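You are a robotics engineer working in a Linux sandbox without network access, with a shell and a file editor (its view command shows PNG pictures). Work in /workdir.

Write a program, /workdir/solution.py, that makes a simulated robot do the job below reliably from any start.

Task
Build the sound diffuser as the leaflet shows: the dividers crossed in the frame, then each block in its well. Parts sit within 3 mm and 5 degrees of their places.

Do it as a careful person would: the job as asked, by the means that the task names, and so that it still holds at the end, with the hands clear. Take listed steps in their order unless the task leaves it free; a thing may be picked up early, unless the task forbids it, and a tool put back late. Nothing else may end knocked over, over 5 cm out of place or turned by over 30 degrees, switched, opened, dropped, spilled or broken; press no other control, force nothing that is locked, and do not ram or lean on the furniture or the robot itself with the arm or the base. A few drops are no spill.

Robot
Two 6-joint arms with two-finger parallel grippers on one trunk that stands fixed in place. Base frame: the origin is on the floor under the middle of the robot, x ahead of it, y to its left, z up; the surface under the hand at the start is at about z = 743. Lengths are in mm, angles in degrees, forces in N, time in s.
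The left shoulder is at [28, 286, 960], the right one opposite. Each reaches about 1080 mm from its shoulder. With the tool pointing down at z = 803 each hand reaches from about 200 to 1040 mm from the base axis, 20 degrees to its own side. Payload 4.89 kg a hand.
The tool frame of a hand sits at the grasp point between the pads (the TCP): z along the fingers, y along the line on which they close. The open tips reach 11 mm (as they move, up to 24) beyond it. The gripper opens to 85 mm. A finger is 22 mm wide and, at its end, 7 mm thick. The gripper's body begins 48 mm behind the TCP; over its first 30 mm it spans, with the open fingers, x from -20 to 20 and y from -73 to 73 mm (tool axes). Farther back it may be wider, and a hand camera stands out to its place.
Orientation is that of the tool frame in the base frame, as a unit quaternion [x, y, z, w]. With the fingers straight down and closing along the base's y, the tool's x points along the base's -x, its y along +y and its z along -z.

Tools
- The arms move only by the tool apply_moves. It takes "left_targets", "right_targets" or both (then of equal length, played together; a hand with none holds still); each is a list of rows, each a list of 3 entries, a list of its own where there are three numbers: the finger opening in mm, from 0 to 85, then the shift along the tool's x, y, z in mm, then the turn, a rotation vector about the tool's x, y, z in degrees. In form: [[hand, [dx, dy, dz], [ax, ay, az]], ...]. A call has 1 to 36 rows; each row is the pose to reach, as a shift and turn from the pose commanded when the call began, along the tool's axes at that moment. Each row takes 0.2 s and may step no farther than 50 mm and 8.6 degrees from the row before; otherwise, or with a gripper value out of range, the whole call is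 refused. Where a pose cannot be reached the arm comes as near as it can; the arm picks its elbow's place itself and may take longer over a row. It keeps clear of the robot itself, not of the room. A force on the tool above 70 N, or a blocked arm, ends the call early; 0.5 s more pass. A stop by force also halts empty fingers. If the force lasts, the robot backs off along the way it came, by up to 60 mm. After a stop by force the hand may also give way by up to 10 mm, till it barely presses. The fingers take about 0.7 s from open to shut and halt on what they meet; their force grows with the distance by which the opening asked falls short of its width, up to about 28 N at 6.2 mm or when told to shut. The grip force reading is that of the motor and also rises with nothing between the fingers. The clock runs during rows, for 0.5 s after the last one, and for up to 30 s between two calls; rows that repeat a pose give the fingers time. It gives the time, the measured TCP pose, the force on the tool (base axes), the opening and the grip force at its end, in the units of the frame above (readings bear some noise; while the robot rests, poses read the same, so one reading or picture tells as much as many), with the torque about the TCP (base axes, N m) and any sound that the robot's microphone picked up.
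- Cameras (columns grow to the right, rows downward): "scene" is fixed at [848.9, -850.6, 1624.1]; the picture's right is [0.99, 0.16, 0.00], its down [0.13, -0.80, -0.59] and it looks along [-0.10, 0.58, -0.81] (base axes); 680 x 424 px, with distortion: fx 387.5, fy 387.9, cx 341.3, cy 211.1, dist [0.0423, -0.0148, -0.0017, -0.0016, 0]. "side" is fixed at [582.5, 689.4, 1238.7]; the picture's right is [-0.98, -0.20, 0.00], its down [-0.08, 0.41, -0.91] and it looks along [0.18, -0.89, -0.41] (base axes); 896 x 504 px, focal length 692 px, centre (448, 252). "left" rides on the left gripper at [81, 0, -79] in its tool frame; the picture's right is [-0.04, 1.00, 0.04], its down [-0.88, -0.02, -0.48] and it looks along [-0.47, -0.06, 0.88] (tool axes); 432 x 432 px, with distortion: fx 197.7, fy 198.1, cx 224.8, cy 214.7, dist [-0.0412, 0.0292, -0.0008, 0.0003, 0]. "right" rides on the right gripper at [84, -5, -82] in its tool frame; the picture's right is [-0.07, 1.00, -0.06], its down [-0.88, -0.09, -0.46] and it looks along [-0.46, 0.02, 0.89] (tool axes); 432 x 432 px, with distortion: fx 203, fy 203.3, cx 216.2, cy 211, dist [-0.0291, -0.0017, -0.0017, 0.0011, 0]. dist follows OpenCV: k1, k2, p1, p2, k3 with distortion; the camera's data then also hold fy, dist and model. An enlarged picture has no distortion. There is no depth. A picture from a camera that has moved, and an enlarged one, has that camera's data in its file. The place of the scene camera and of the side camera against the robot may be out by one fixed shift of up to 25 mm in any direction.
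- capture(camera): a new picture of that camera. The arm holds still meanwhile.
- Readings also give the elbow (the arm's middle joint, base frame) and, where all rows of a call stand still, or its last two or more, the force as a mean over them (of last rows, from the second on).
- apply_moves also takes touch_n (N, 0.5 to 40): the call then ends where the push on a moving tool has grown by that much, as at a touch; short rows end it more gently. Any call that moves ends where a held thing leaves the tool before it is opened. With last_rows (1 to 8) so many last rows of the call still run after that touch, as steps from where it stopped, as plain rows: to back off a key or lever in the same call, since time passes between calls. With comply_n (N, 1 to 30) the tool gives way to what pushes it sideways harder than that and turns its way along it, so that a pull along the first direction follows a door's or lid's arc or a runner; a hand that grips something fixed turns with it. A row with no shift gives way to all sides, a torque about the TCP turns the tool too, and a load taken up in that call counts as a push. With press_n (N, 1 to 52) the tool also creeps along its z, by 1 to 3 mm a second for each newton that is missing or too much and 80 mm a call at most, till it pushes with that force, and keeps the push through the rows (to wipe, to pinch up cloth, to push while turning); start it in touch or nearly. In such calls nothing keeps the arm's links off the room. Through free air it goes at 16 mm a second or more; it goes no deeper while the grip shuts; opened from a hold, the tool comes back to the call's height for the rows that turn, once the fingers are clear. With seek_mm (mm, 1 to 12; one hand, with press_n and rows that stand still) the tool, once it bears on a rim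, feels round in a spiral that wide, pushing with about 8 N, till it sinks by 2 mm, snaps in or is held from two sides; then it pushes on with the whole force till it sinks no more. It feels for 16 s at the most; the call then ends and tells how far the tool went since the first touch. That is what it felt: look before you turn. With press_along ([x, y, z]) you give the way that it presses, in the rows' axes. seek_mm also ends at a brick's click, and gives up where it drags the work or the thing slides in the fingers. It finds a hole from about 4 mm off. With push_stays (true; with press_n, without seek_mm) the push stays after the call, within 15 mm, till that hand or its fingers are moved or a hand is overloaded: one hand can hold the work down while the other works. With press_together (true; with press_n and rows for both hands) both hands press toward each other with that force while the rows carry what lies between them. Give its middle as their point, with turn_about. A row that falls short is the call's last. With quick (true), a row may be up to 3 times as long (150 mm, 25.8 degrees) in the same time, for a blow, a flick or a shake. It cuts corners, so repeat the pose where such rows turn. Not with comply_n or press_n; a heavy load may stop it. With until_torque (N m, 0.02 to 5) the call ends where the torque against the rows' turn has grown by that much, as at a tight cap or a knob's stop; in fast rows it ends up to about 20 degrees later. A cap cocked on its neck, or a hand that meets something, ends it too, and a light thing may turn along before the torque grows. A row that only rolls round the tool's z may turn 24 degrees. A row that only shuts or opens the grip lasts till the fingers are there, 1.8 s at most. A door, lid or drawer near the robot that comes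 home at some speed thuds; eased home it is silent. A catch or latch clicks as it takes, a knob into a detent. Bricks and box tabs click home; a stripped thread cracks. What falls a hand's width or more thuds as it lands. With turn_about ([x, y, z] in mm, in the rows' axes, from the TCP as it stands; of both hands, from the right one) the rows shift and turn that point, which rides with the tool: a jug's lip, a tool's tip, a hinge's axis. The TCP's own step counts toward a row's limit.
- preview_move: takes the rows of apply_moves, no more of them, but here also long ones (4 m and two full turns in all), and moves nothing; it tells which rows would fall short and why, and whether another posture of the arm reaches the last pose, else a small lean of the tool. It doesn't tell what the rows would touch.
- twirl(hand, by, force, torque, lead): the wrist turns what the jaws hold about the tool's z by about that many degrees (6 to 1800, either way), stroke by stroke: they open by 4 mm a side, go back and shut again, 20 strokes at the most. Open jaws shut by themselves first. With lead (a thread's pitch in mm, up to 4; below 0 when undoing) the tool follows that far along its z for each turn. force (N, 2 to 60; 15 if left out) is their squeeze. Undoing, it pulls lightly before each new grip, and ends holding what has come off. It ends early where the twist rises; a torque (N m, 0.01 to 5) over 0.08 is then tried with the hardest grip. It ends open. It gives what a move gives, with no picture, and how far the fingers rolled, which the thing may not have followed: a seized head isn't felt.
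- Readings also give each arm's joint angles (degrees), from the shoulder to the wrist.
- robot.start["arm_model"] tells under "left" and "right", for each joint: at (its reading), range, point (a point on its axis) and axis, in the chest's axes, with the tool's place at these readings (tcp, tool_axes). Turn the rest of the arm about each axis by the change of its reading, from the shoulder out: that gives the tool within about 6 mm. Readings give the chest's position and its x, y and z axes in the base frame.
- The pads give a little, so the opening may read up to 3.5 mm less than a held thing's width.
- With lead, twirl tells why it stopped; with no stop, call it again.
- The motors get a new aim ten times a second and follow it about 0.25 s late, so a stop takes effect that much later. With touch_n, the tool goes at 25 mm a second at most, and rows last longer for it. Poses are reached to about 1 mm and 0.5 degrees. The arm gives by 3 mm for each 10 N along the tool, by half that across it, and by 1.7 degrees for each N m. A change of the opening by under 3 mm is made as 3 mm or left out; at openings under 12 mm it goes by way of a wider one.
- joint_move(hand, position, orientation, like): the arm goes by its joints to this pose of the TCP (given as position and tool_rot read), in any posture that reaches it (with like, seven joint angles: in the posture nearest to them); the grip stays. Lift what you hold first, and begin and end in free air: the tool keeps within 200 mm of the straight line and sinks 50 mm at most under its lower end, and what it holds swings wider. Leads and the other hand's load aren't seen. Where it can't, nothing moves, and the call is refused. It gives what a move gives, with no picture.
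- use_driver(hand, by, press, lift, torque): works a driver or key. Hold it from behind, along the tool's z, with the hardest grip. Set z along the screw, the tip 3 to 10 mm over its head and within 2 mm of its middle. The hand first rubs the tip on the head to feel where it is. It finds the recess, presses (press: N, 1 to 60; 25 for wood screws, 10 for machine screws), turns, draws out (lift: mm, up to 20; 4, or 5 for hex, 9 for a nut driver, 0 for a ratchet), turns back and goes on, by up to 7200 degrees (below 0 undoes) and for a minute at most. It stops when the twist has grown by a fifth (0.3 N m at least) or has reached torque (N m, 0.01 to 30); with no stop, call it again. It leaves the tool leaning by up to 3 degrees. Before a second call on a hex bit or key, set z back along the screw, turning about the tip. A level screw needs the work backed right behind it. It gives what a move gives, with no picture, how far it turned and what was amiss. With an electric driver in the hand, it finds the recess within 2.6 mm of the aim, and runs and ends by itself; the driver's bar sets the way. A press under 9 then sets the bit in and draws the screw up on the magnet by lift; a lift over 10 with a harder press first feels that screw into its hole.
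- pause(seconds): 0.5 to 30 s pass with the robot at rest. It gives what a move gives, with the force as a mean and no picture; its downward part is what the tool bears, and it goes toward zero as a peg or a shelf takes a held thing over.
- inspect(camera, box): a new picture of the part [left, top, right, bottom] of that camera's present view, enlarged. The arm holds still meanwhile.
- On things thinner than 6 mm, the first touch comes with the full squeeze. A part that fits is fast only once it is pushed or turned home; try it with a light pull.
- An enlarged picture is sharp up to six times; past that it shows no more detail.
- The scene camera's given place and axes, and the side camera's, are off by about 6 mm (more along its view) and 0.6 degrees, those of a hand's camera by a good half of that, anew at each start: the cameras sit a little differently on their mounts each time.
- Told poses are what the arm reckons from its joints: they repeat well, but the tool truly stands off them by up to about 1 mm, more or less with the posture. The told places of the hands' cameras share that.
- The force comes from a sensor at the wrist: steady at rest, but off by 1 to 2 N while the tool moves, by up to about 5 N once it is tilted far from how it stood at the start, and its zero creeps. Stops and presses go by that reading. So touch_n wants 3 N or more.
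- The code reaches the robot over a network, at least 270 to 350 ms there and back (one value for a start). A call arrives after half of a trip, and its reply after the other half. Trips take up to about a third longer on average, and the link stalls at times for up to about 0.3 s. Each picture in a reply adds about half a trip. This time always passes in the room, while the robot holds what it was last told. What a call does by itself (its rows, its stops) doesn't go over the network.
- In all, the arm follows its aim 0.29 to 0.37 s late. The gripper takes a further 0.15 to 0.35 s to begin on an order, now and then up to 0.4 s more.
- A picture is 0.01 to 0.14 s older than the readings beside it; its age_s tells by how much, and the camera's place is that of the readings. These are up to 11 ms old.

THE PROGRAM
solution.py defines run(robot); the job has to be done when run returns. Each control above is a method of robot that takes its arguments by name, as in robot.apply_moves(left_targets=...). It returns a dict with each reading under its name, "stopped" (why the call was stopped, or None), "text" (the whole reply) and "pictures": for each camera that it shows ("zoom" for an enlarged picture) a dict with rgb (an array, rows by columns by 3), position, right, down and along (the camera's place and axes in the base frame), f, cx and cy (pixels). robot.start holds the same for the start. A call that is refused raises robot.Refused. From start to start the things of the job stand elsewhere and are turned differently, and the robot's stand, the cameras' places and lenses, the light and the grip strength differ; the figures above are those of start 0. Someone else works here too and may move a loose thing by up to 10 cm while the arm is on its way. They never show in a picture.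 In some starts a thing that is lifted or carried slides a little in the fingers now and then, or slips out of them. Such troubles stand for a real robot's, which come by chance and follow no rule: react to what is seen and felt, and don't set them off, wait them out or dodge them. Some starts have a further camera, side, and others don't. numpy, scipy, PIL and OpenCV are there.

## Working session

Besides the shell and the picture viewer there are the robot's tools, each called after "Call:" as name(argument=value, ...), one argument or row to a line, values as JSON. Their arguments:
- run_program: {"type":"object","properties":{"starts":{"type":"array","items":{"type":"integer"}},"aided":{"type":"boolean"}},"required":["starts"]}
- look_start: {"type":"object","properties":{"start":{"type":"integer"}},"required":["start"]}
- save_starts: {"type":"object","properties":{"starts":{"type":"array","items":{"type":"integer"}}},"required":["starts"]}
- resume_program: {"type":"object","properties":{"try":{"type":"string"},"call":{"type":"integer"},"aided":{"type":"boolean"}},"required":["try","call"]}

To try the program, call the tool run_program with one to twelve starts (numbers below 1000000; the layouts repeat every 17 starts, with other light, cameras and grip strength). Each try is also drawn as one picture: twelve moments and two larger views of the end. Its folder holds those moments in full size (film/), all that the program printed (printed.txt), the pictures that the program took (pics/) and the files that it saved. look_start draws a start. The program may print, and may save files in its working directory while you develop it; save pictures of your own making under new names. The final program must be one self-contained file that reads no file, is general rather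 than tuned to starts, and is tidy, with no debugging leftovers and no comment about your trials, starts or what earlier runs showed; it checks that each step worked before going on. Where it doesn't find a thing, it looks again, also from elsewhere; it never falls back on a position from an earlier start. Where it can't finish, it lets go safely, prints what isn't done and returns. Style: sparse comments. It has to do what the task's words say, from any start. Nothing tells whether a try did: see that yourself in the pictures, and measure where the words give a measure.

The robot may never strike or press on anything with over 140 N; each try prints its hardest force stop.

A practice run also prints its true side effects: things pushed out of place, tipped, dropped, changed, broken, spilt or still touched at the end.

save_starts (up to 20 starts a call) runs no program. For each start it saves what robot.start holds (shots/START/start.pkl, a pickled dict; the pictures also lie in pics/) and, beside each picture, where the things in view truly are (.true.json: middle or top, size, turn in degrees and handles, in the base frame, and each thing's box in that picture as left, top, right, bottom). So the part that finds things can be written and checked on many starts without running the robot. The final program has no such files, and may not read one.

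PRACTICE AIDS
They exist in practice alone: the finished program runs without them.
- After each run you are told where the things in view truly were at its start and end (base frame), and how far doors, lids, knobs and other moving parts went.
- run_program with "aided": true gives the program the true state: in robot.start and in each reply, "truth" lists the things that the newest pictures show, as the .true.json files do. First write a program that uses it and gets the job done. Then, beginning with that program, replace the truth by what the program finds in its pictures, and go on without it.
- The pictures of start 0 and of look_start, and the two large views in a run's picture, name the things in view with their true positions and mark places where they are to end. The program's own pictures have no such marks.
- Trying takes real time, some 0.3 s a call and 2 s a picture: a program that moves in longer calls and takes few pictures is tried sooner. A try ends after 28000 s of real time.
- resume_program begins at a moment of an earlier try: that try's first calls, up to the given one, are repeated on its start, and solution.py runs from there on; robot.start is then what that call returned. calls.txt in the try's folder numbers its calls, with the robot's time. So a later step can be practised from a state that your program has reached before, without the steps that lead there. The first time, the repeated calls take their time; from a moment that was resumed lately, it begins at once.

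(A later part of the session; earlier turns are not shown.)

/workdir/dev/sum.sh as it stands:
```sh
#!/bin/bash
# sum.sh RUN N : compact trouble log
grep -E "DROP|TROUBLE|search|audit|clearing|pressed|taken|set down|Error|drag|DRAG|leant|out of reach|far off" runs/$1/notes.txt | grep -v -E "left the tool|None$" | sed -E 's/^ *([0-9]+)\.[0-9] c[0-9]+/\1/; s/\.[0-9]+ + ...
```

Call:
run_program(
  starts=[0,3,7,9,15],
  aided=true,
)

```text
start 0: the program ran to its end; ended at 1854 s after 1176 calls; force stops 0; side effects: none; picture: runs/019_start0/film.png
truly, at the start (base frame, mm): upper divider middle [841.0, 109.0, 765.0], turned -105.0 degrees; upper divider middle [997.0, 68.0, 765.0], turned 75.0 degrees; upper divider middle [958.0, 78.0, 765.0], turned -105.0 degrees; lower divider middle [919.0, 89.0, 765.0], turned -105.0 degrees; lower divider middle [880.0, 99.0, 765.0], turned 75.0 degrees; lower divider middle [1036.0, 58.0, 765.0], turned -105.0 degrees; short block middle [729.0, -502.0, 769.0], turned 31.0 degrees; short block middle [675.0, -154.0, 769.0], turned 152.0 degrees; short block middle [599.0, -218.0, 769.0], turned 130.0 degrees; short block middle [944.0, -588.0, 769.0], turned 171.0 degrees; medium block middle [639.0, -619.0, 783.0], turned 64.0 degrees; medium block middle [957.0, -349.0, 783.0], turned -20.0 degrees; medium block middle [710.0, -409.0, 783.0], turned -68.0 degrees; medium block middle [826.0, -641.0, 783.0], turned 176.0 degrees; tall block middle [569.0, -310.0, 796.0], turned -65.0 degrees; tall block middle [666.0, -467.0, 796.0], turned -115.0 degrees
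truly, at the end (base frame, mm): upper divider middle [865.0, -176.0, 768.0], turned -15.0 degrees; upper divider middle [878.0, -125.0, 768.0], turned 165.0 degrees; upper divider middle [851.0, -227.0, 768.0], turned 165.0 degrees; lower divider middle [814.0, -163.0, 768.0], turned 75.0 degrees; lower divider middle [915.0, -189.0, 768.0], turned 75.0 degrees; lower divider middle [864.0, -176.0, 768.0], turned -105.0 degrees; short block middle [869.0, -258.0, 779.0], turned -15.0 degrees; short block middle [782.0, -181.0, 779.0], turned 165.0 degrees; short block middle [947.0, -171.0, 779.0], turned -105.0 degrees; short block middle [859.0, -94.0, 779.0], turned 165.0 degrees; medium block middle [832.0, -194.0, 792.0], turned 75.0 degrees; medium block middle [909.0, -107.0, 792.0], turned -105.0 degrees; medium block middle [919.0, -272.0, 792.0], turned -105.0 degrees; medium block middle [795.0, -130.0, 792.0], turned -105.0 degrees; tall block middle [846.0, -144.0, 806.0], turned -105.0 degrees; tall block middle [883.0, -208.0, 806.0], turned -105.0 degrees
cpu 201 seated 18

start 3: the program ran to its end; ended at 1654 s after 1068 calls; force stops 0; side effects: none; picture: runs/019_start3/film.png
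truly, at the start (base frame, mm): upper divider middle [755.0, 51.0, 760.0], turned -104.0 degrees; upper divider middle [782.0, 55.0, 760.0], turned -104.0 degrees; upper divider middle [822.0, 44.0, 760.0], turned -104.0 degrees; lower divider middle [857.0, 17.0, 760.0], turned -104.0 degrees; lower divider middle [902.0, 31.0, 760.0], turned -104.0 degrees; lower divider middle [941.0, 14.0, 760.0], turned -104.0 degrees; short block middle [454.0, -347.0, 765.0], turned 28.0 degrees; short block middle [779.0, -453.0, 765.0], turned -1.0 degrees; short block middle [592.0, -385.0, 765.0], turned -146.0 degrees; short block middle [574.0, -506.0, 765.0], turned -79.0 degrees; medium block middle [876.0, -699.0, 778.0], turned 93.0 degrees; medium block middle [908.0, -408.0, 778.0], turned -135.0 degrees; medium block middle [767.0, -683.0, 778.0], turned 113.0 degrees; medium block middle [679.0, -401.0, 778.0], turned 162.0 degrees; tall block middle [945.0, -623.0, 792.0], turned 18.0 degrees; tall block middle [558.0, -176.0, 792.0], turned 144.0 degrees
truly, at the end (base frame, mm): upper divider middle [769.0, -221.0, 764.0], turned 166.0 degrees; upper divider middle [756.0, -272.0, 764.0], turned 166.0 degrees; upper divider middle [783.0, -170.0, 764.0], turned 166.0 degrees; lower divider middle [821.0, -234.0, 764.0], turned -104.0 degrees; lower divider middle [770.0, -221.0, 764.0], turned -104.0 degrees; lower divider middle [718.0, -208.0, 764.0], turned -104.0 degrees; short block middle [686.0, -227.0, 774.0], turned -14.0 degrees; short block middle [853.0, -215.0, 774.0], turned -14.0 degrees; short block middle [775.0, -304.0, 774.0], turned -104.0 degrees; short block middle [764.0, -138.0, 774.0], turned -104.0 degrees; medium block middle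 [814.0, -151.0, 788.0], turned 166.0 degrees; medium block middle [827.0, -317.0, 788.0], turned -104.0 degrees; medium block middle [737.0, -240.0, 788.0], turned 166.0 degrees; medium block middle [699.0, -176.0, 788.0], turned 166.0 degrees; tall block middle [750.0, -189.0, 801.0], turned 75.0 degrees; tall block middle [788.0, -253.0, 801.0], turned 166.0 degrees
cpu 151 seated 18

start 7: the program ran to its end; ended at 1749 s after 1090 calls; force stops 0; side effects: none; picture: runs/019_start7/film.png
truly, at the start (base frame, mm): upper divider middle [661.0, 407.0, 752.0], turned -82.0 degrees; upper divider middle [698.0, 406.0, 752.0], turned -83.0 degrees; upper divider middle [734.0, 417.0, 752.0], turned -82.0 degrees; lower divider middle [771.0, 422.0, 752.0], turned -82.0 degrees; lower divider middle [808.0, 427.0, 752.0], turned -82.0 degrees; lower divider middle [844.0, 432.0, 752.0], turned -82.0 degrees; short block middle [830.0, -49.0, 755.0], turned 100.0 degrees; short block middle [1059.0, -133.0, 755.0], turned -98.0 degrees; short block middle [796.0, -305.0, 755.0], turned 164.0 degrees; short block middle [924.0, 6.0, 755.0], turned 135.0 degrees; medium block middle [684.0, -253.0, 768.0], turned 11.0 degrees; medium block middle [618.0, 29.0, 768.0], turned -152.0 degrees; medium block middle [764.0, -106.0, 768.0], turned -89.0 degrees; medium block middle [616.0, -75.0, 768.0], turned -116.0 degrees; tall block middle [926.0, 88.0, 780.0], turned -79.0 degrees; tall block middle [746.0, -33.0, 780.0], turned 128.0 degrees
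truly, at the end (base frame, mm): 
cpu 177 seated 18

start 9: the program ran to its end; ended at 682 s after 413 calls; force stops 0; side effects: none; picture: runs/019_start9/film.png
truly, at the start (base frame, mm): upper divider middle [674.0, 36.0, 767.0], turned -86.0 degrees; upper divider middle [713.0, 39.0, 767.0], turned -86.0 degrees; upper divider middle [751.0, 42.0, 767.0], turned -86.0 degrees; lower divider middle [790.0, 44.0, 767.0], turned -86.0 degrees; lower divider middle [815.0, 29.0, 767.0], turned -86.0 degrees; lower divider middle [868.0, 50.0, 767.0], turned -86.0 degrees; short block middle [895.0, -707.0, 771.0], turned 13.0 degrees; short block middle [722.0, -745.0, 771.0], turned 28.0 degrees; short block middle [950.0, -355.0, 771.0], turned -103.0 degrees; short block middle [687.0, -561.0, 771.0], turned 96.0 degrees; medium block middle [663.0, -467.0, 784.0], turned 122.0 degrees; medium block middle [619.0, -147.0, 784.0], turned -38.0 degrees; medium block middle [890.0, -488.0, 784.0], turned -92.0 degrees; medium block middle [1039.0, -677.0, 784.0], turned 90.0 degrees; tall block middle [518.0, -361.0, 796.0], turned 134.0 degrees; tall block middle [853.0, -585.0, 796.0], turned -11.0 degrees
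truly, at the end (base frame, mm): upper divider middle [783.0, -70.0, 748.0], turned -163.0 degrees; upper divider middle [788.0, -277.0, 770.0], turned -176.0 degrees; upper divider middle [784.0, -227.0, 770.0], turned -176.0 degrees; lower divider middle [784.0, -227.0, 770.0], turned -86.0 degrees; lower divider middle [835.0, -223.0, 770.0], turned -86.0 degrees; lower divider middle [734.0, -230.0, 770.0], turned -86.0 degrees; short block middle [895.0, -707.0, 771.0], turned 13.0 degrees; short block middle [722.0, -745.0, 771.0], turned 28.0 degrees; short block middle [950.0, -355.0, 771.0], turned -103.0 degrees; short block middle [687.0, -561.0, 771.0], turned 96.0 degrees; medium block middle [663.0, -467.0, 784.0], turned 122.0 degrees; medium block middle [619.0, -147.0, 784.0], turned -38.0 degrees; medium block middle [890.0, -488.0, 784.0], turned -92.0 degrees; medium block middle [1039.0, -677.0, 784.0], turned 90.0 degrees; tall block middle [518.0, -361.0, 796.0], turned 134.0 degrees; tall block middle [853.0, -585.0, 796.0], turned -11.0 degrees
Not done: 1 upper divider(s) not in place.
Not done: 4 short block(s) not in place.
Not done: 4 medium block(s) not in place.
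Not done: 4 tall block(s) not in place.
cpu 505 seated 5

start 15: the program ran to its end; ended at 2188 s after 1419 calls; force stops 0; side effects: none; picture: runs/019_start15/film.png
truly, at the start (base frame, mm): upper divider middle [772.0, 322.0, 751.0], turned 92.0 degrees; upper divider middle [926.0, 327.0, 751.0], turned -88.0 degrees; upper divider middle [811.0, 324.0, 751.0], turned -88.0 degrees; lower divider middle [849.0, 325.0, 751.0], turned -88.0 degrees; lower divider middle [888.0, 326.0, 751.0], turned -88.0 degrees; lower divider middle [734.0, 321.0, 751.0], turned 92.0 degrees; short block middle [735.0, -96.0, 755.0], turned 56.0 degrees; short block middle [717.0, -237.0, 755.0], turned -37.0 degrees; short block middle [853.0, -330.0, 755.0], turned -18.0 degrees; short block middle [1033.0, -275.0, 755.0], turned -157.0 degrees; medium block middle [905.0, -109.0, 768.0], turned 56.0 degrees; medium block middle [593.0, -403.0, 768.0], turned 8.0 degrees; medium block middle [1011.0, -380.0, 768.0], turned 24.0 degrees; medium block middle [714.0, -343.0, 768.0], turned 7.0 degrees; tall block middle [609.0, -250.0, 781.0], turned -165.0 degrees; tall block middle [679.0, 42.0, 781.0], turned -144.0 degrees
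truly, at the end (base frame, mm): 
cpu 225 seated 18
```

```bash
cd /workdir && cat build.sh && wc -l src/*.py && grep -v " OK " /tmp/f1.txt | head -30; grep -c " OK " /tmp/f1.txt; dev/sum.sh 019_start9 30
```

```text
#!/bin/bash
# build.sh dev | final
cd /workdir
if [ "$1" = final ]; then cat src/*.py | grep -v '#dbg$' > solution.py; else cat src/*.py dev/wrap.py $2 > solution.py; fi
python3 -m py_compile solution.py && wc -l solution.py
   218 src/10_geo.py
   214 src/20_arm.py
   228 src/30_see.py
   348 src/40_find.py
   323 src/50_cell.py
   292 src/60_plan.py
   137 src/65_watch.py
   370 src/70_job.py
  2130 total
217 015_start13 FAIL 17 drops 2 aside 1 drag 1 clear 0 ho 2    960s
222 017_start128 FAIL 17 drops 4 aside 8 drag 0 clear 0 ho 1    33s ('short', [825.0, -400.0, 768.0], 765)
226 017_start124 FAIL 16 drops 3 aside 1 drag 0 clear 0 ho 1    72s ('short', [1034.0, 113.0, 772.0], 1021) ('tall', [1075.0, 61.0, 795.0], 1076)
65
271 p66 DROP lower [ 739.95 -226.79 852 0 0 94 ] height 90.51
281 p66 TROUBLE a lower part slipped from the fingers
306 p71 search lower 0 170 5 0.81 [ 714.8 -233 786 68 -64 -68.16]
306 p71 FORCED DRAG lower [ 714.8 -233.38 786 68 -64 -68.16]
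341 p74 dragged lower [ 3.06 -49.91 0. ] [-0 -0 0. ] 0 0
365 p79 search lower 0 170 5 0.79 [ 715.29 -240. 772 -71 -64 80.26]
415 p86 taken None 5.7 [-1.7 -0 -1.8] [-0 -0 0 -0 -0 0 ]
579 p137 DROP upper [ 761.88 -112.32 888 -0 -0 28.66] height 126.04
589 p137 TROUBLE a upper part slipped from the fingers
611 p142 search upper 0 170 5 0.88 [733.83 -71 748 -89 -13 13.68]
611 p142 FORCED DRAG upper [733.83 -71.22 748 -89 -13 13.68]
640 p145 dragged upper [49.95 2.12 0. ] [-2 0 4.1] 0 0
```

```bash
cd /workdir && cat src/10_geo.py src/20_arm.py
```

```text
"""Builds the sound diffuser: lower dividers, upper dividers, then the blocks as the leaflet's plan shows.

Lengths are in mm, angles in degrees, poses are 4x4 matrices in the base frame.
"""
from contextlib import suppress
from functools import cached_property, lru_cache
from itertools import groupby, islice, product

import cv2
import numpy as np
from scipy.ndimage import gaussian_filter1d, maximum_filter1d
from scipy.optimize import least_squares, linear_sum_assignment
from scipy.spatial.transform import Rotation

# Proportions of the kit; its scale is measured.
PITCH, WALL, FLOOR, INNER, OUTER, SLOT, GROOVE = 49.0, 30.0, 8.0, 95.5, 107.5, 5.8, 5.0
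SIZES = {"lower": (199.4, 5.0, 30.0), "upper": (199.4, 5.0, 30.0),
         "short": (42.6, 42.6, 50.0), "medium": (42.6, 42.6, 75.0), "tall": (42.6, 42.6, 100.0)}
DIVIDERS, BLOCKS = ("lower", "upper"), ("short", "medium", "tall")
NUMBERS = {"lower": 3, "upper": 3, "short": 4, "medium": 4, "tall": 4}
CHAMFER, RACK_BASE, RACK_RIBS, RACK_WIDTH = 1.5, 6.0, 15.0, 132.0
TABLE_GUESS = 743.0
TABLE_TOP = np.array([[-400.0, 420.0], [-620.0, 620.0]])
X, Y, Z = np.eye(3)
norm = np.linalg.norm


class Trouble(Exception):
    """A step did not work out."""


class NoWay(Trouble):
    """No free way leads to a pose."""


# ---------------------------------------------------------------- geometry

def unit(v):
    return v / norm(v, axis=-1, keepdims=True)


def pose(p=(0, 0, 0), axes=None):
    T = np.eye(4)
    T[:3, 3] = p
    if axes is not None:
        T[:3, :3] = axes
    return T


def twist(x):
    return pose(x[:3], cv2.Rodrigues(np.radians(np.asarray(x[3:], float)))[0])


def untwist(T):
    return np.r_[T[:3, 3], Rotation.from_matrix(T[:3, :3]).as_rotvec(degrees=True)]


def turn(axis, angle):
    return twist(np.r_[0, 0, 0, axis * angle])


def inv(T):
    return pose(-T[:3, :3].T @ T[:3, 3], T[:3, :3].T)


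def carry(T, points):
    return points @ T[:3, :3].T + T[:3, 3]


def heading(v):
    return np.degrees(np.arctan2(v[1], v[0]))


def between(A, B, u):
    return A @ twist(u * untwist(inv(A) @ B))


def span(reach, step):
    n = int(round(reach / step))
    return np.arange(-n, n + 1) * step


DOWN, PADS = turn(Y, 180), pose(15 * Z)
CORNERS = np.array(list(product((-1, 1), repeat=3)), float)


def box(centre, half, axes=np.eye(3)):
    """A box is five rows: its three axes, its centre and its half sizes."""
    return np.vstack([np.transpose(axes), centre, half])[None]


def slab(xs, ys, zs):
    ends = np.array([xs, ys, zs], float)
    return box(ends.mean(1), abs(ends[:, 1] - ends[:, 0]) / 2)


def bar(a, b, side, half_side, half_across):
    along = unit(b - a)
    axes = np.c_[along, side, np.cross(along, side)]
    return box((a + b) / 2, [norm(b - a) / 2, half_side, half_across], axes)


def join(boxes):
    return np.concatenate([np.zeros((0, 5, 3)), *boxes])


def put(T, boxes, grow=0.0):
    out = boxes.copy()
    out[:, :4] = boxes[:, :4] @ T[:3, :3].T
    out[:, 3] += T[:3, 3]
    out[:, 4] += grow
    return out


def corners(boxes):
    return ((CORNERS * boxes[:, 4:5]) @ boxes[:, :3] + boxes[:, 3:4]).reshape(-1, 3)


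def clearance(A, B, enough=40.0):
    """Least separation of two sets of boxes; below zero where they overlap."""
    if not len(A) or not len(B):
        return enough
    d = A[:, None, 3] - B[None, :, 3]
    outside = np.maximum(abs(np.einsum("abk,bjk->abj", d, B[:, :3])) - B[:, 4], 0)
    i, j = np.nonzero(norm(outside, axis=2) - norm(A[:, 4], axis=1)[:, None] < enough)
    if not len(i):
        return enough
    a, b = A[i], B[j]
    crossed = np.cross(a[:, :3, None], b[:, None, :3]).reshape(-1, 9, 3)
    axes = unit(np.concatenate([a[:, :3], b[:, :3], crossed + 1e-9], 1))
    gap = abs(axes @ d[i, j][..., None])
    for c in (a, b):
        gap -= abs(axes @ c[:, :3].transpose(0, 2, 1)) @ c[:, 4, :, None]
    return min(enough, gap.max(1).min())


def inside(points, boxes, margin):
    """Which points lie in one of the boxes or within the margin of it."""
    q = (points - boxes[:, 3:4]) @ boxes[:, :3].transpose(0, 2, 1)
    return (abs(q) < boxes[:, 4:5] + margin).all(2).any(0)


def hidden(eye, points, boxes):
    """Which points lie behind one of the boxes."""
    if not len(boxes) or not len(points):
        return np.zeros(len(points), bool)
    axes = boxes[:, :3].transpose(0, 2, 1)
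    start = (eye - boxes[:, 3:4]) @ axes
    rate = 1 / ((points - eye) @ axes + 1e-12)
    mid, half = -start * rate, abs(boxes[:, 4:5] * rate)
    near, far = (mid - half).max(2), (mid + half).min(2)
    return ((near < far) & (near < 1) & (far > 0)).any(0)


# ---------------------------------------------------------------- shapes

class Shape:
    """Points along a thing's edges, and the boxes that fill it."""

    def __init__(self, edges, boxes, scale, copies=1, spacing=3.5):
        points, tangents = [], []
        for a, b in np.array(edges, float):
            n = max(3, int(norm(b - a) / spacing))
            points.append(a + np.arange(1, n + 1)[:, None] / (n + 1) * (b - a))
            tangents.append(np.tile(unit(b - a), (n, 1)))
        turns = [turn(Z, 360 * k / copies) for k in range(copies)]
        self.points = np.vstack([carry(T, np.vstack(points)) for T in turns]) * scale
        self.tangents = np.vstack([carry(T, np.vstack(tangents)) for T in turns])
        self.boxes = join(put(T, join(boxes)) for T in turns)
        self.boxes[:, 3:] *= scale


def lands(half):
    """The stretches between the three slots."""
    cuts = [-half] + [k * PITCH + s * SLOT / 2 for k in (-1, 0, 1) for s in (-1, 1)] + [half]
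    return list(zip(cuts[::2], cuts[1::2]))


@lru_cache(None)
def frame_shape(scale):
    """Its origin is the middle of the rim."""
    back = INNER + GROOVE
    edges = [((OUTER, -OUTER, 0), (OUTER, OUTER, 0))]
    boxes = [slab((back, OUTER), (-OUTER, OUTER), (-WALL - FLOOR, 0))]
    for a, b in lands(INNER):
        edges += [((INNER, a, z), (INNER, b, z)) for z in (0, -WALL)]
        boxes.append(slab((INNER, back + 1), (a, b), (-WALL, 0)))
        for y in (a, b):
            if abs(y) < INNER:
                edges += [((INNER, y, 0), (back, y, 0)), ((INNER, y, 0), (INNER, y, -WALL / 2))]
    edges += [((back, k * PITCH - SLOT / 2, 0), (back, k * PITCH + SLOT / 2, 0)) for k in (-1, 0, 1)]
    return Shape(edges, boxes, scale, 4, 4.0)


@lru_cache(None)
def part_shape(kind, scale):
    x, y, z = np.array(SIZES[kind]) / 2
    if kind in BLOCKS:
        c = CHAMFER
        edges = [((x, y, c - z), (x, y, z - c))]
        for s in (-1, 1):
            edges += [((x, -y, s * (z - c)), (x, y, s * (z - c))), ((x - c, c - y, s * z), (x - c, y - c, s * z))]
        shape = Shape(edges, [box((0, 0, 0), (x, y, z - c)), box((0, 0, 0), (x - c, y - c, z))], scale, 4)
        shape.boxes = shape.boxes[:2]
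        return shape
    top = z if kind == "lower" else -z
    edges = [((-x, y, -top), (x, y, -top)), ((x, -y, z), (x, y, z)), ((x, -y, -z), (x, y, -z))]
    boxes = [slab((0, x), (-y, y), (0, -top))]
    for a, b in lands(x):
        edges.append(((a, y, top), (b, y, top)))
        edges += [((c, y, top), (c, y, -top if abs(c) == x else 0)) for c in (a, b)]
        if b < x:
            edges.append(((b, -y, top), (b, y, top)))
        if a > 0:
            boxes.append(slab((a, b), (-y, y), (-z, z)))
    return Shape(edges, boxes, scale, 2)


# ---------------------------------------------------------------- arms

def tip_reach(opening):
    """How far the finger tips stand beyond the TCP."""
    return np.sqrt(57.15 ** 2 - (opening / 2 - 6) ** 2) - 33


@lru_cache(None)
def gripper_boxes(opening):
    face, tip = opening / 2, tip_reach(opening)
    boxes = [slab((-20, 20), (-38, 38), (-96, -47)), slab((-38, 38), (-38, 38), (-200, -96)),
             slab((-57, -30), (-19, 19), (-122, -80))]
    for s in (-1, 1):
        knuckle = np.array([0, s * (face + 25), tip - 47])
        crank = np.array([0, s * (58 + opening / 9), -68 - opening * 0.3])
        boxes += [slab((-11, 11), (s * face, s * (face + 7.5)), (tip - 38, tip)),
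                  slab((-10, 10), (s * (face + 5), s * (face + 13.5)), (tip - 44, tip - 6)),
                  slab((-20, 20), (s * min(face, 15), s * (face + 22)), (-70, tip - 41)),
                  bar(knuckle, crank, X, 15, 8)]
    return join(boxes)


TRUNK = join([slab((-100, 183), (-560, 560), (600, 799)), slab((-60, 10), (-25, 25), (799, 1500))])
SCATTER = np.array([0.4, 0.4, 0.4, 0.2, 0.2, 0.2])


class Arm:
    """One arm: its kinematics, its camera, its moves and what it holds."""

    def __init__(self, robot, name, readings):
        self.robot, self.name, self.readings = robot, name, readings
        model = robot.start["arm_model"][name]
        point, axis = np.array(model["point"]), np.array(model["axis"])
        flat = point - np.outer(point @ axis[1], axis[1])
        self.base = point[0] + robot.start["chest position"]
        self.offset = (point[5] - point[0]) @ axis[1]
        self.upper, self.fore = norm(flat[3] - flat[1]), norm(flat[4] - flat[3])
        self.neck, self.tool = (abs((model["tcp"] - point[5]) @ axis[k]) for k in (5, 6))
        self.side = np.sign(self.base[1])
        self.read(robot.start)
        self.mounts = [inv(self.T) @ camera_pose(robot.start["pictures"][name])]
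        self.mount, self.mount_error, self.neutral = self.mounts[0], np.eye(4), None
        self.opening, self.part, self.hold = 85, None, None
        self.aim, self.doubt = self.T, np.diag(SCATTER ** 2)

    def read(self, reply):
        self.readings.update(reply)
        self.T = pose(self.reading("position"), Rotation.from_quat(self.reading("tool_rot")).as_matrix())

    def reading(self, what):
        return np.array(self.readings[f"{self.name}_{what}"], float)

    @property
    def gap(self):
        return float(self.reading("finger_gap"))

    @property
    def camera(self):
        return self.mount @ self.mount_error

    def outward(self, p):
        """The level direction in which the arm stretches to reach p."""
        d = p[:2] - self.base[:2]
        a = np.arctan2(d[1], d[0]) - np.arcsin(np.clip(self.offset / norm(d), -1, 1))
        return np.array([np.cos(a), np.sin(a), 0])

    def joints(self, T, spare=2.0):
        """Elbow-up joint angles (radians) for a tool pose, or None if it is out of reach."""
        z = T[:3, 2]
        wrist = T[:3, 3] - self.tool * z
        out = self.outward(wrist)
        across = np.array([-out[1], out[0], 0])
        if not -0.93 < self.side * z @ across < 0.79:
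            return None
        neck = unit(np.array([-z[2] * across[1], z[2] * across[0], z @ out]))
        d = wrist - self.neck * neck - self.offset * across - self.base
        length = norm(d)
        if d @ out < 200 or out[0] < 0.45 or length > self.upper + self.fore - spare:
            return None
        elbow = np.arccos((length ** 2 - self.upper ** 2 - self.fore ** 2) / (2 * self.upper * self.fore))
        lean = np.arctan2(d @ out, d[2]) - np.arcsin(self.fore * np.sin(elbow) / length)
        pitch = np.arctan2(-neck[2], neck @ out)
        roll = np.arctan2(-T[:3, 1] @ neck, -T[:3, 0] @ neck)
        if abs(roll) > np.radians(171) or abs(pitch) > np.radians(100):
            return None
        return np.array([np.arctan2(out[1], out[0]), lean, elbow, pitch, np.arcsin(z @ across), roll])

    def chain(self, q):
        out, across = np.array([np.cos(q[0]), np.sin(q[0]), 0]), np.array([-np.sin(q[0]), np.cos(q[0]), 0])
        elbow = self.base + self.upper * (np.sin(q[1]) * out + np.cos(q[1]) * Z)
        end = elbow + self.fore * (np.sin(q[1] + q[2]) * out + np.cos(q[1] + q[2]) * Z)
        neck = np.cos(q[3]) * out - np.sin(q[3]) * Z
        z = np.sin(q[4]) * across - np.cos(q[4]) * (np.sin(q[3]) * out + np.cos(q[3]) * Z)
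        y = np.cross(neck, z)
        axes = np.c_[-np.cos(q[5]) * neck - np.sin(q[5]) * y, np.cos(q[5]) * y - np.sin(q[5]) * neck, z]
        T = pose(end + self.offset * across + self.neck * neck + self.tool * z, axes)
        return T, elbow, end, across, neck

    def hand_boxes(self, T, opening):
        eye = self.camera
        housing = box(eye[:3, 3] - 14 * eye[:3, 2], (24, 17, 17), eye[:3, :3])
        fingers = gripper_boxes(int(round(np.clip(opening, 0, 85))))
        return put(T, join([fingers, housing, slab((35, 75), (-12, 12), (-128, -98))]))

    def link_boxes(self, q):
        T, elbow, end, across, neck = self.chain(q)
        z = T[:3, 2]
        wrist, bend = T[:3, 3] - self.tool * z, end + self.offset * across
        shoulder, up = self.base + self.offset * across, unit(elbow - self.base)
        return join([bar(wrist + 45 * z, wrist - 60 * z, neck, 45, 45), bar(wrist, bend - 60 * neck, across, 45, 45),
                     bar(bend, end + 70 * self.side * across, Z, 70, 70), bar(elbow, end, across, 66, 66),
                     bar(shoulder - 60 * up, shoulder + (self.upper + 60) * up, across, 74, 60)])

    def bulk(self, T):
        """The boxes of the hand as it is opened now, and of the arm if its posture is known."""
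        q = self.joints(T, 0.001)
        return join([self.hand_boxes(T, self.gap)] + ([] if q is None else [self.link_boxes(q)]))

    def boxes(self, T, opening, spare=0.0):
        q = self.joints(T, spare)
        return None if q is None else join([self.hand_boxes(T, opening), self.link_boxes(q)])

    def retarget(self, aim, stopped):
        """Carries the commanded pose, and the doubt about it, along a move."""
        back = inv(aim) @ self.aim
        A = np.kron(np.eye(2), back[:3, :3])
        A[:3, 3:] = np.radians(np.cross(back[:3, 3], back[:3, :3].T).T)
        drift = norm(untwist(back) / SCATTER) / 500 * np.repeat([1, 0.2], 3) + 0.3 * stopped
        self.aim, self.doubt = aim, A @ self.doubt @ A.T + np.diag((drift * SCATTER) ** 2)

    def trim(self):
        """In free air the tool scatters about the commanded pose, which tells that pose. False if it was far off."""
        miss, total = untwist(inv(self.aim) @ self.T), self.doubt + np.diag(SCATTER ** 2)
        TRIMS.append(miss)  #dbg
        if miss @ np.linalg.solve(total, miss) > 45:
            note("far off", miss, self.readings["text"][:300])  #dbg
            self.aim, self.doubt = self.T, np.diag((2 * SCATTER) ** 2)
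            return False
        gain = self.doubt @ np.linalg.inv(total)
        self.aim, self.doubt = self.aim @ twist(gain @ miss), self.doubt - gain @ self.doubt
        return True

    def play(self, poses, opening=None, preview=False, **options):
        """Runs the poses as rows; tells why they were stopped, if they were."""
        if opening is not None:
            self.opening = float(min(opening, 85))
        poses = list(poses)
        while poses:
            rows, path = [], [self.aim]
            while poses and len(rows) < 36:
                x = untwist(inv(self.aim) @ poses[0])
                if rows and norm(x[3:]) > 170:
                    break
                rows.append([self.opening, x[:3].tolist(), x[3:].tolist()])
                path.append(twist(untwist(poses.pop(0))))
            targets = {f"{self.name}_targets": rows}
            try:
                if preview and "would meet" in self.robot.preview_move(**targets)["text"]:
                    raise NoWay(f"the {self.name} arm would meet the robot")
                reply = self.robot.apply_moves(**targets, **options)
            except self.robot.Refused as refusal:
                raise Trouble(f"a move was refused: {refusal}") from refusal
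            self.read(reply)
            if "out of reach" in reply["text"]:
                self.aim, self.doubt = self.T, np.diag((2 * SCATTER) ** 2)
                return "out of reach"
            if reply["stopped"]:
                way = [between(a, b, u) for a, b in zip(path, path[1:]) for u in np.linspace(0, 1, 30)]
                self.retarget(min(way, key=lambda T: norm(untwist(inv(T) @ self.T) / SCATTER)), True)
                if norm(untwist(inv(self.aim) @ self.T) / SCATTER) > 12:
                    self.trim()
                return reply["stopped"]
            self.retarget(path[-1], False)
        return None

    def follow(self, path, step=44.0, settle=0, **options):
        """Moves through the poses, easing in and out."""
        path = [self.aim, *path]
        hops = [untwist(inv(a) @ b) for a, b in zip(path, path[1:])]
        marks = np.cumsum([0] + [max(norm(x[:3]) / step, norm(x[3:]) / min(8.0, step / 2), 1e-6) for x in hops])
        for n in range(1, 1000):
            speeds = np.minimum(1, np.minimum(np.arange(1, n + 1) / 2, np.arange(n, 0, -1) / 3))
            if speeds.sum() >= marks[-1]:
                break
        at = np.interp(np.cumsum(speeds) / speeds.sum() * marks[-1], marks, np.arange(len(path)))
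        poses = [between(path[int(u)], path[int(u) + 1], u % 1) for u in at[:-1]]
        return self.play(poses + [path[-1]] * (1 + settle), **options)

    def shift(self, by, step=30.0, **options):
        return self.follow([pose(by) @ self.aim], step, **options)

    def grip(self, opening):
        self.play([self.aim] * 3, opening)

    def rest(self, seconds=0.5):
        self.read(self.robot.pause(seconds=seconds))

    def look(self, points=None, margin=12):
        """A picture from the hand's camera, enlarged to the points if some are given."""
        lens = self.robot.start["pictures"][self.name]
        full = np.array(lens["rgb"].shape[1::-1])
        low, size = np.zeros(2), full.min()
        if points is not None:
            q = carry(inv(self.T @ self.camera), points)
            uv = np.clip(q[:, :2] / np.maximum(q[:, 2:], 1) * lens["f"] + (lens["cx"], lens["cy"]), 0, full)
            size = np.clip(np.ptp(uv, axis=0).max() + 2 * margin, size / 6, size)
            low = np.clip((uv.min(0) + uv.max(0) - size) / 2, 0, full - size)
        left, top, size = int(low[0]), int(low[1]), int(size)
        picture = self.robot.inspect(camera=self.name, box=[left, top, left + size, top + size])["pictures"]["zoom"]
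        self.T = camera_pose(picture) @ inv(self.mount)
        fingers = put(self.T, gripper_boxes(int(np.clip(self.gap + 1, 0, 85))))
        return View(picture, self.mount_error, fingers, self.neutral)
```

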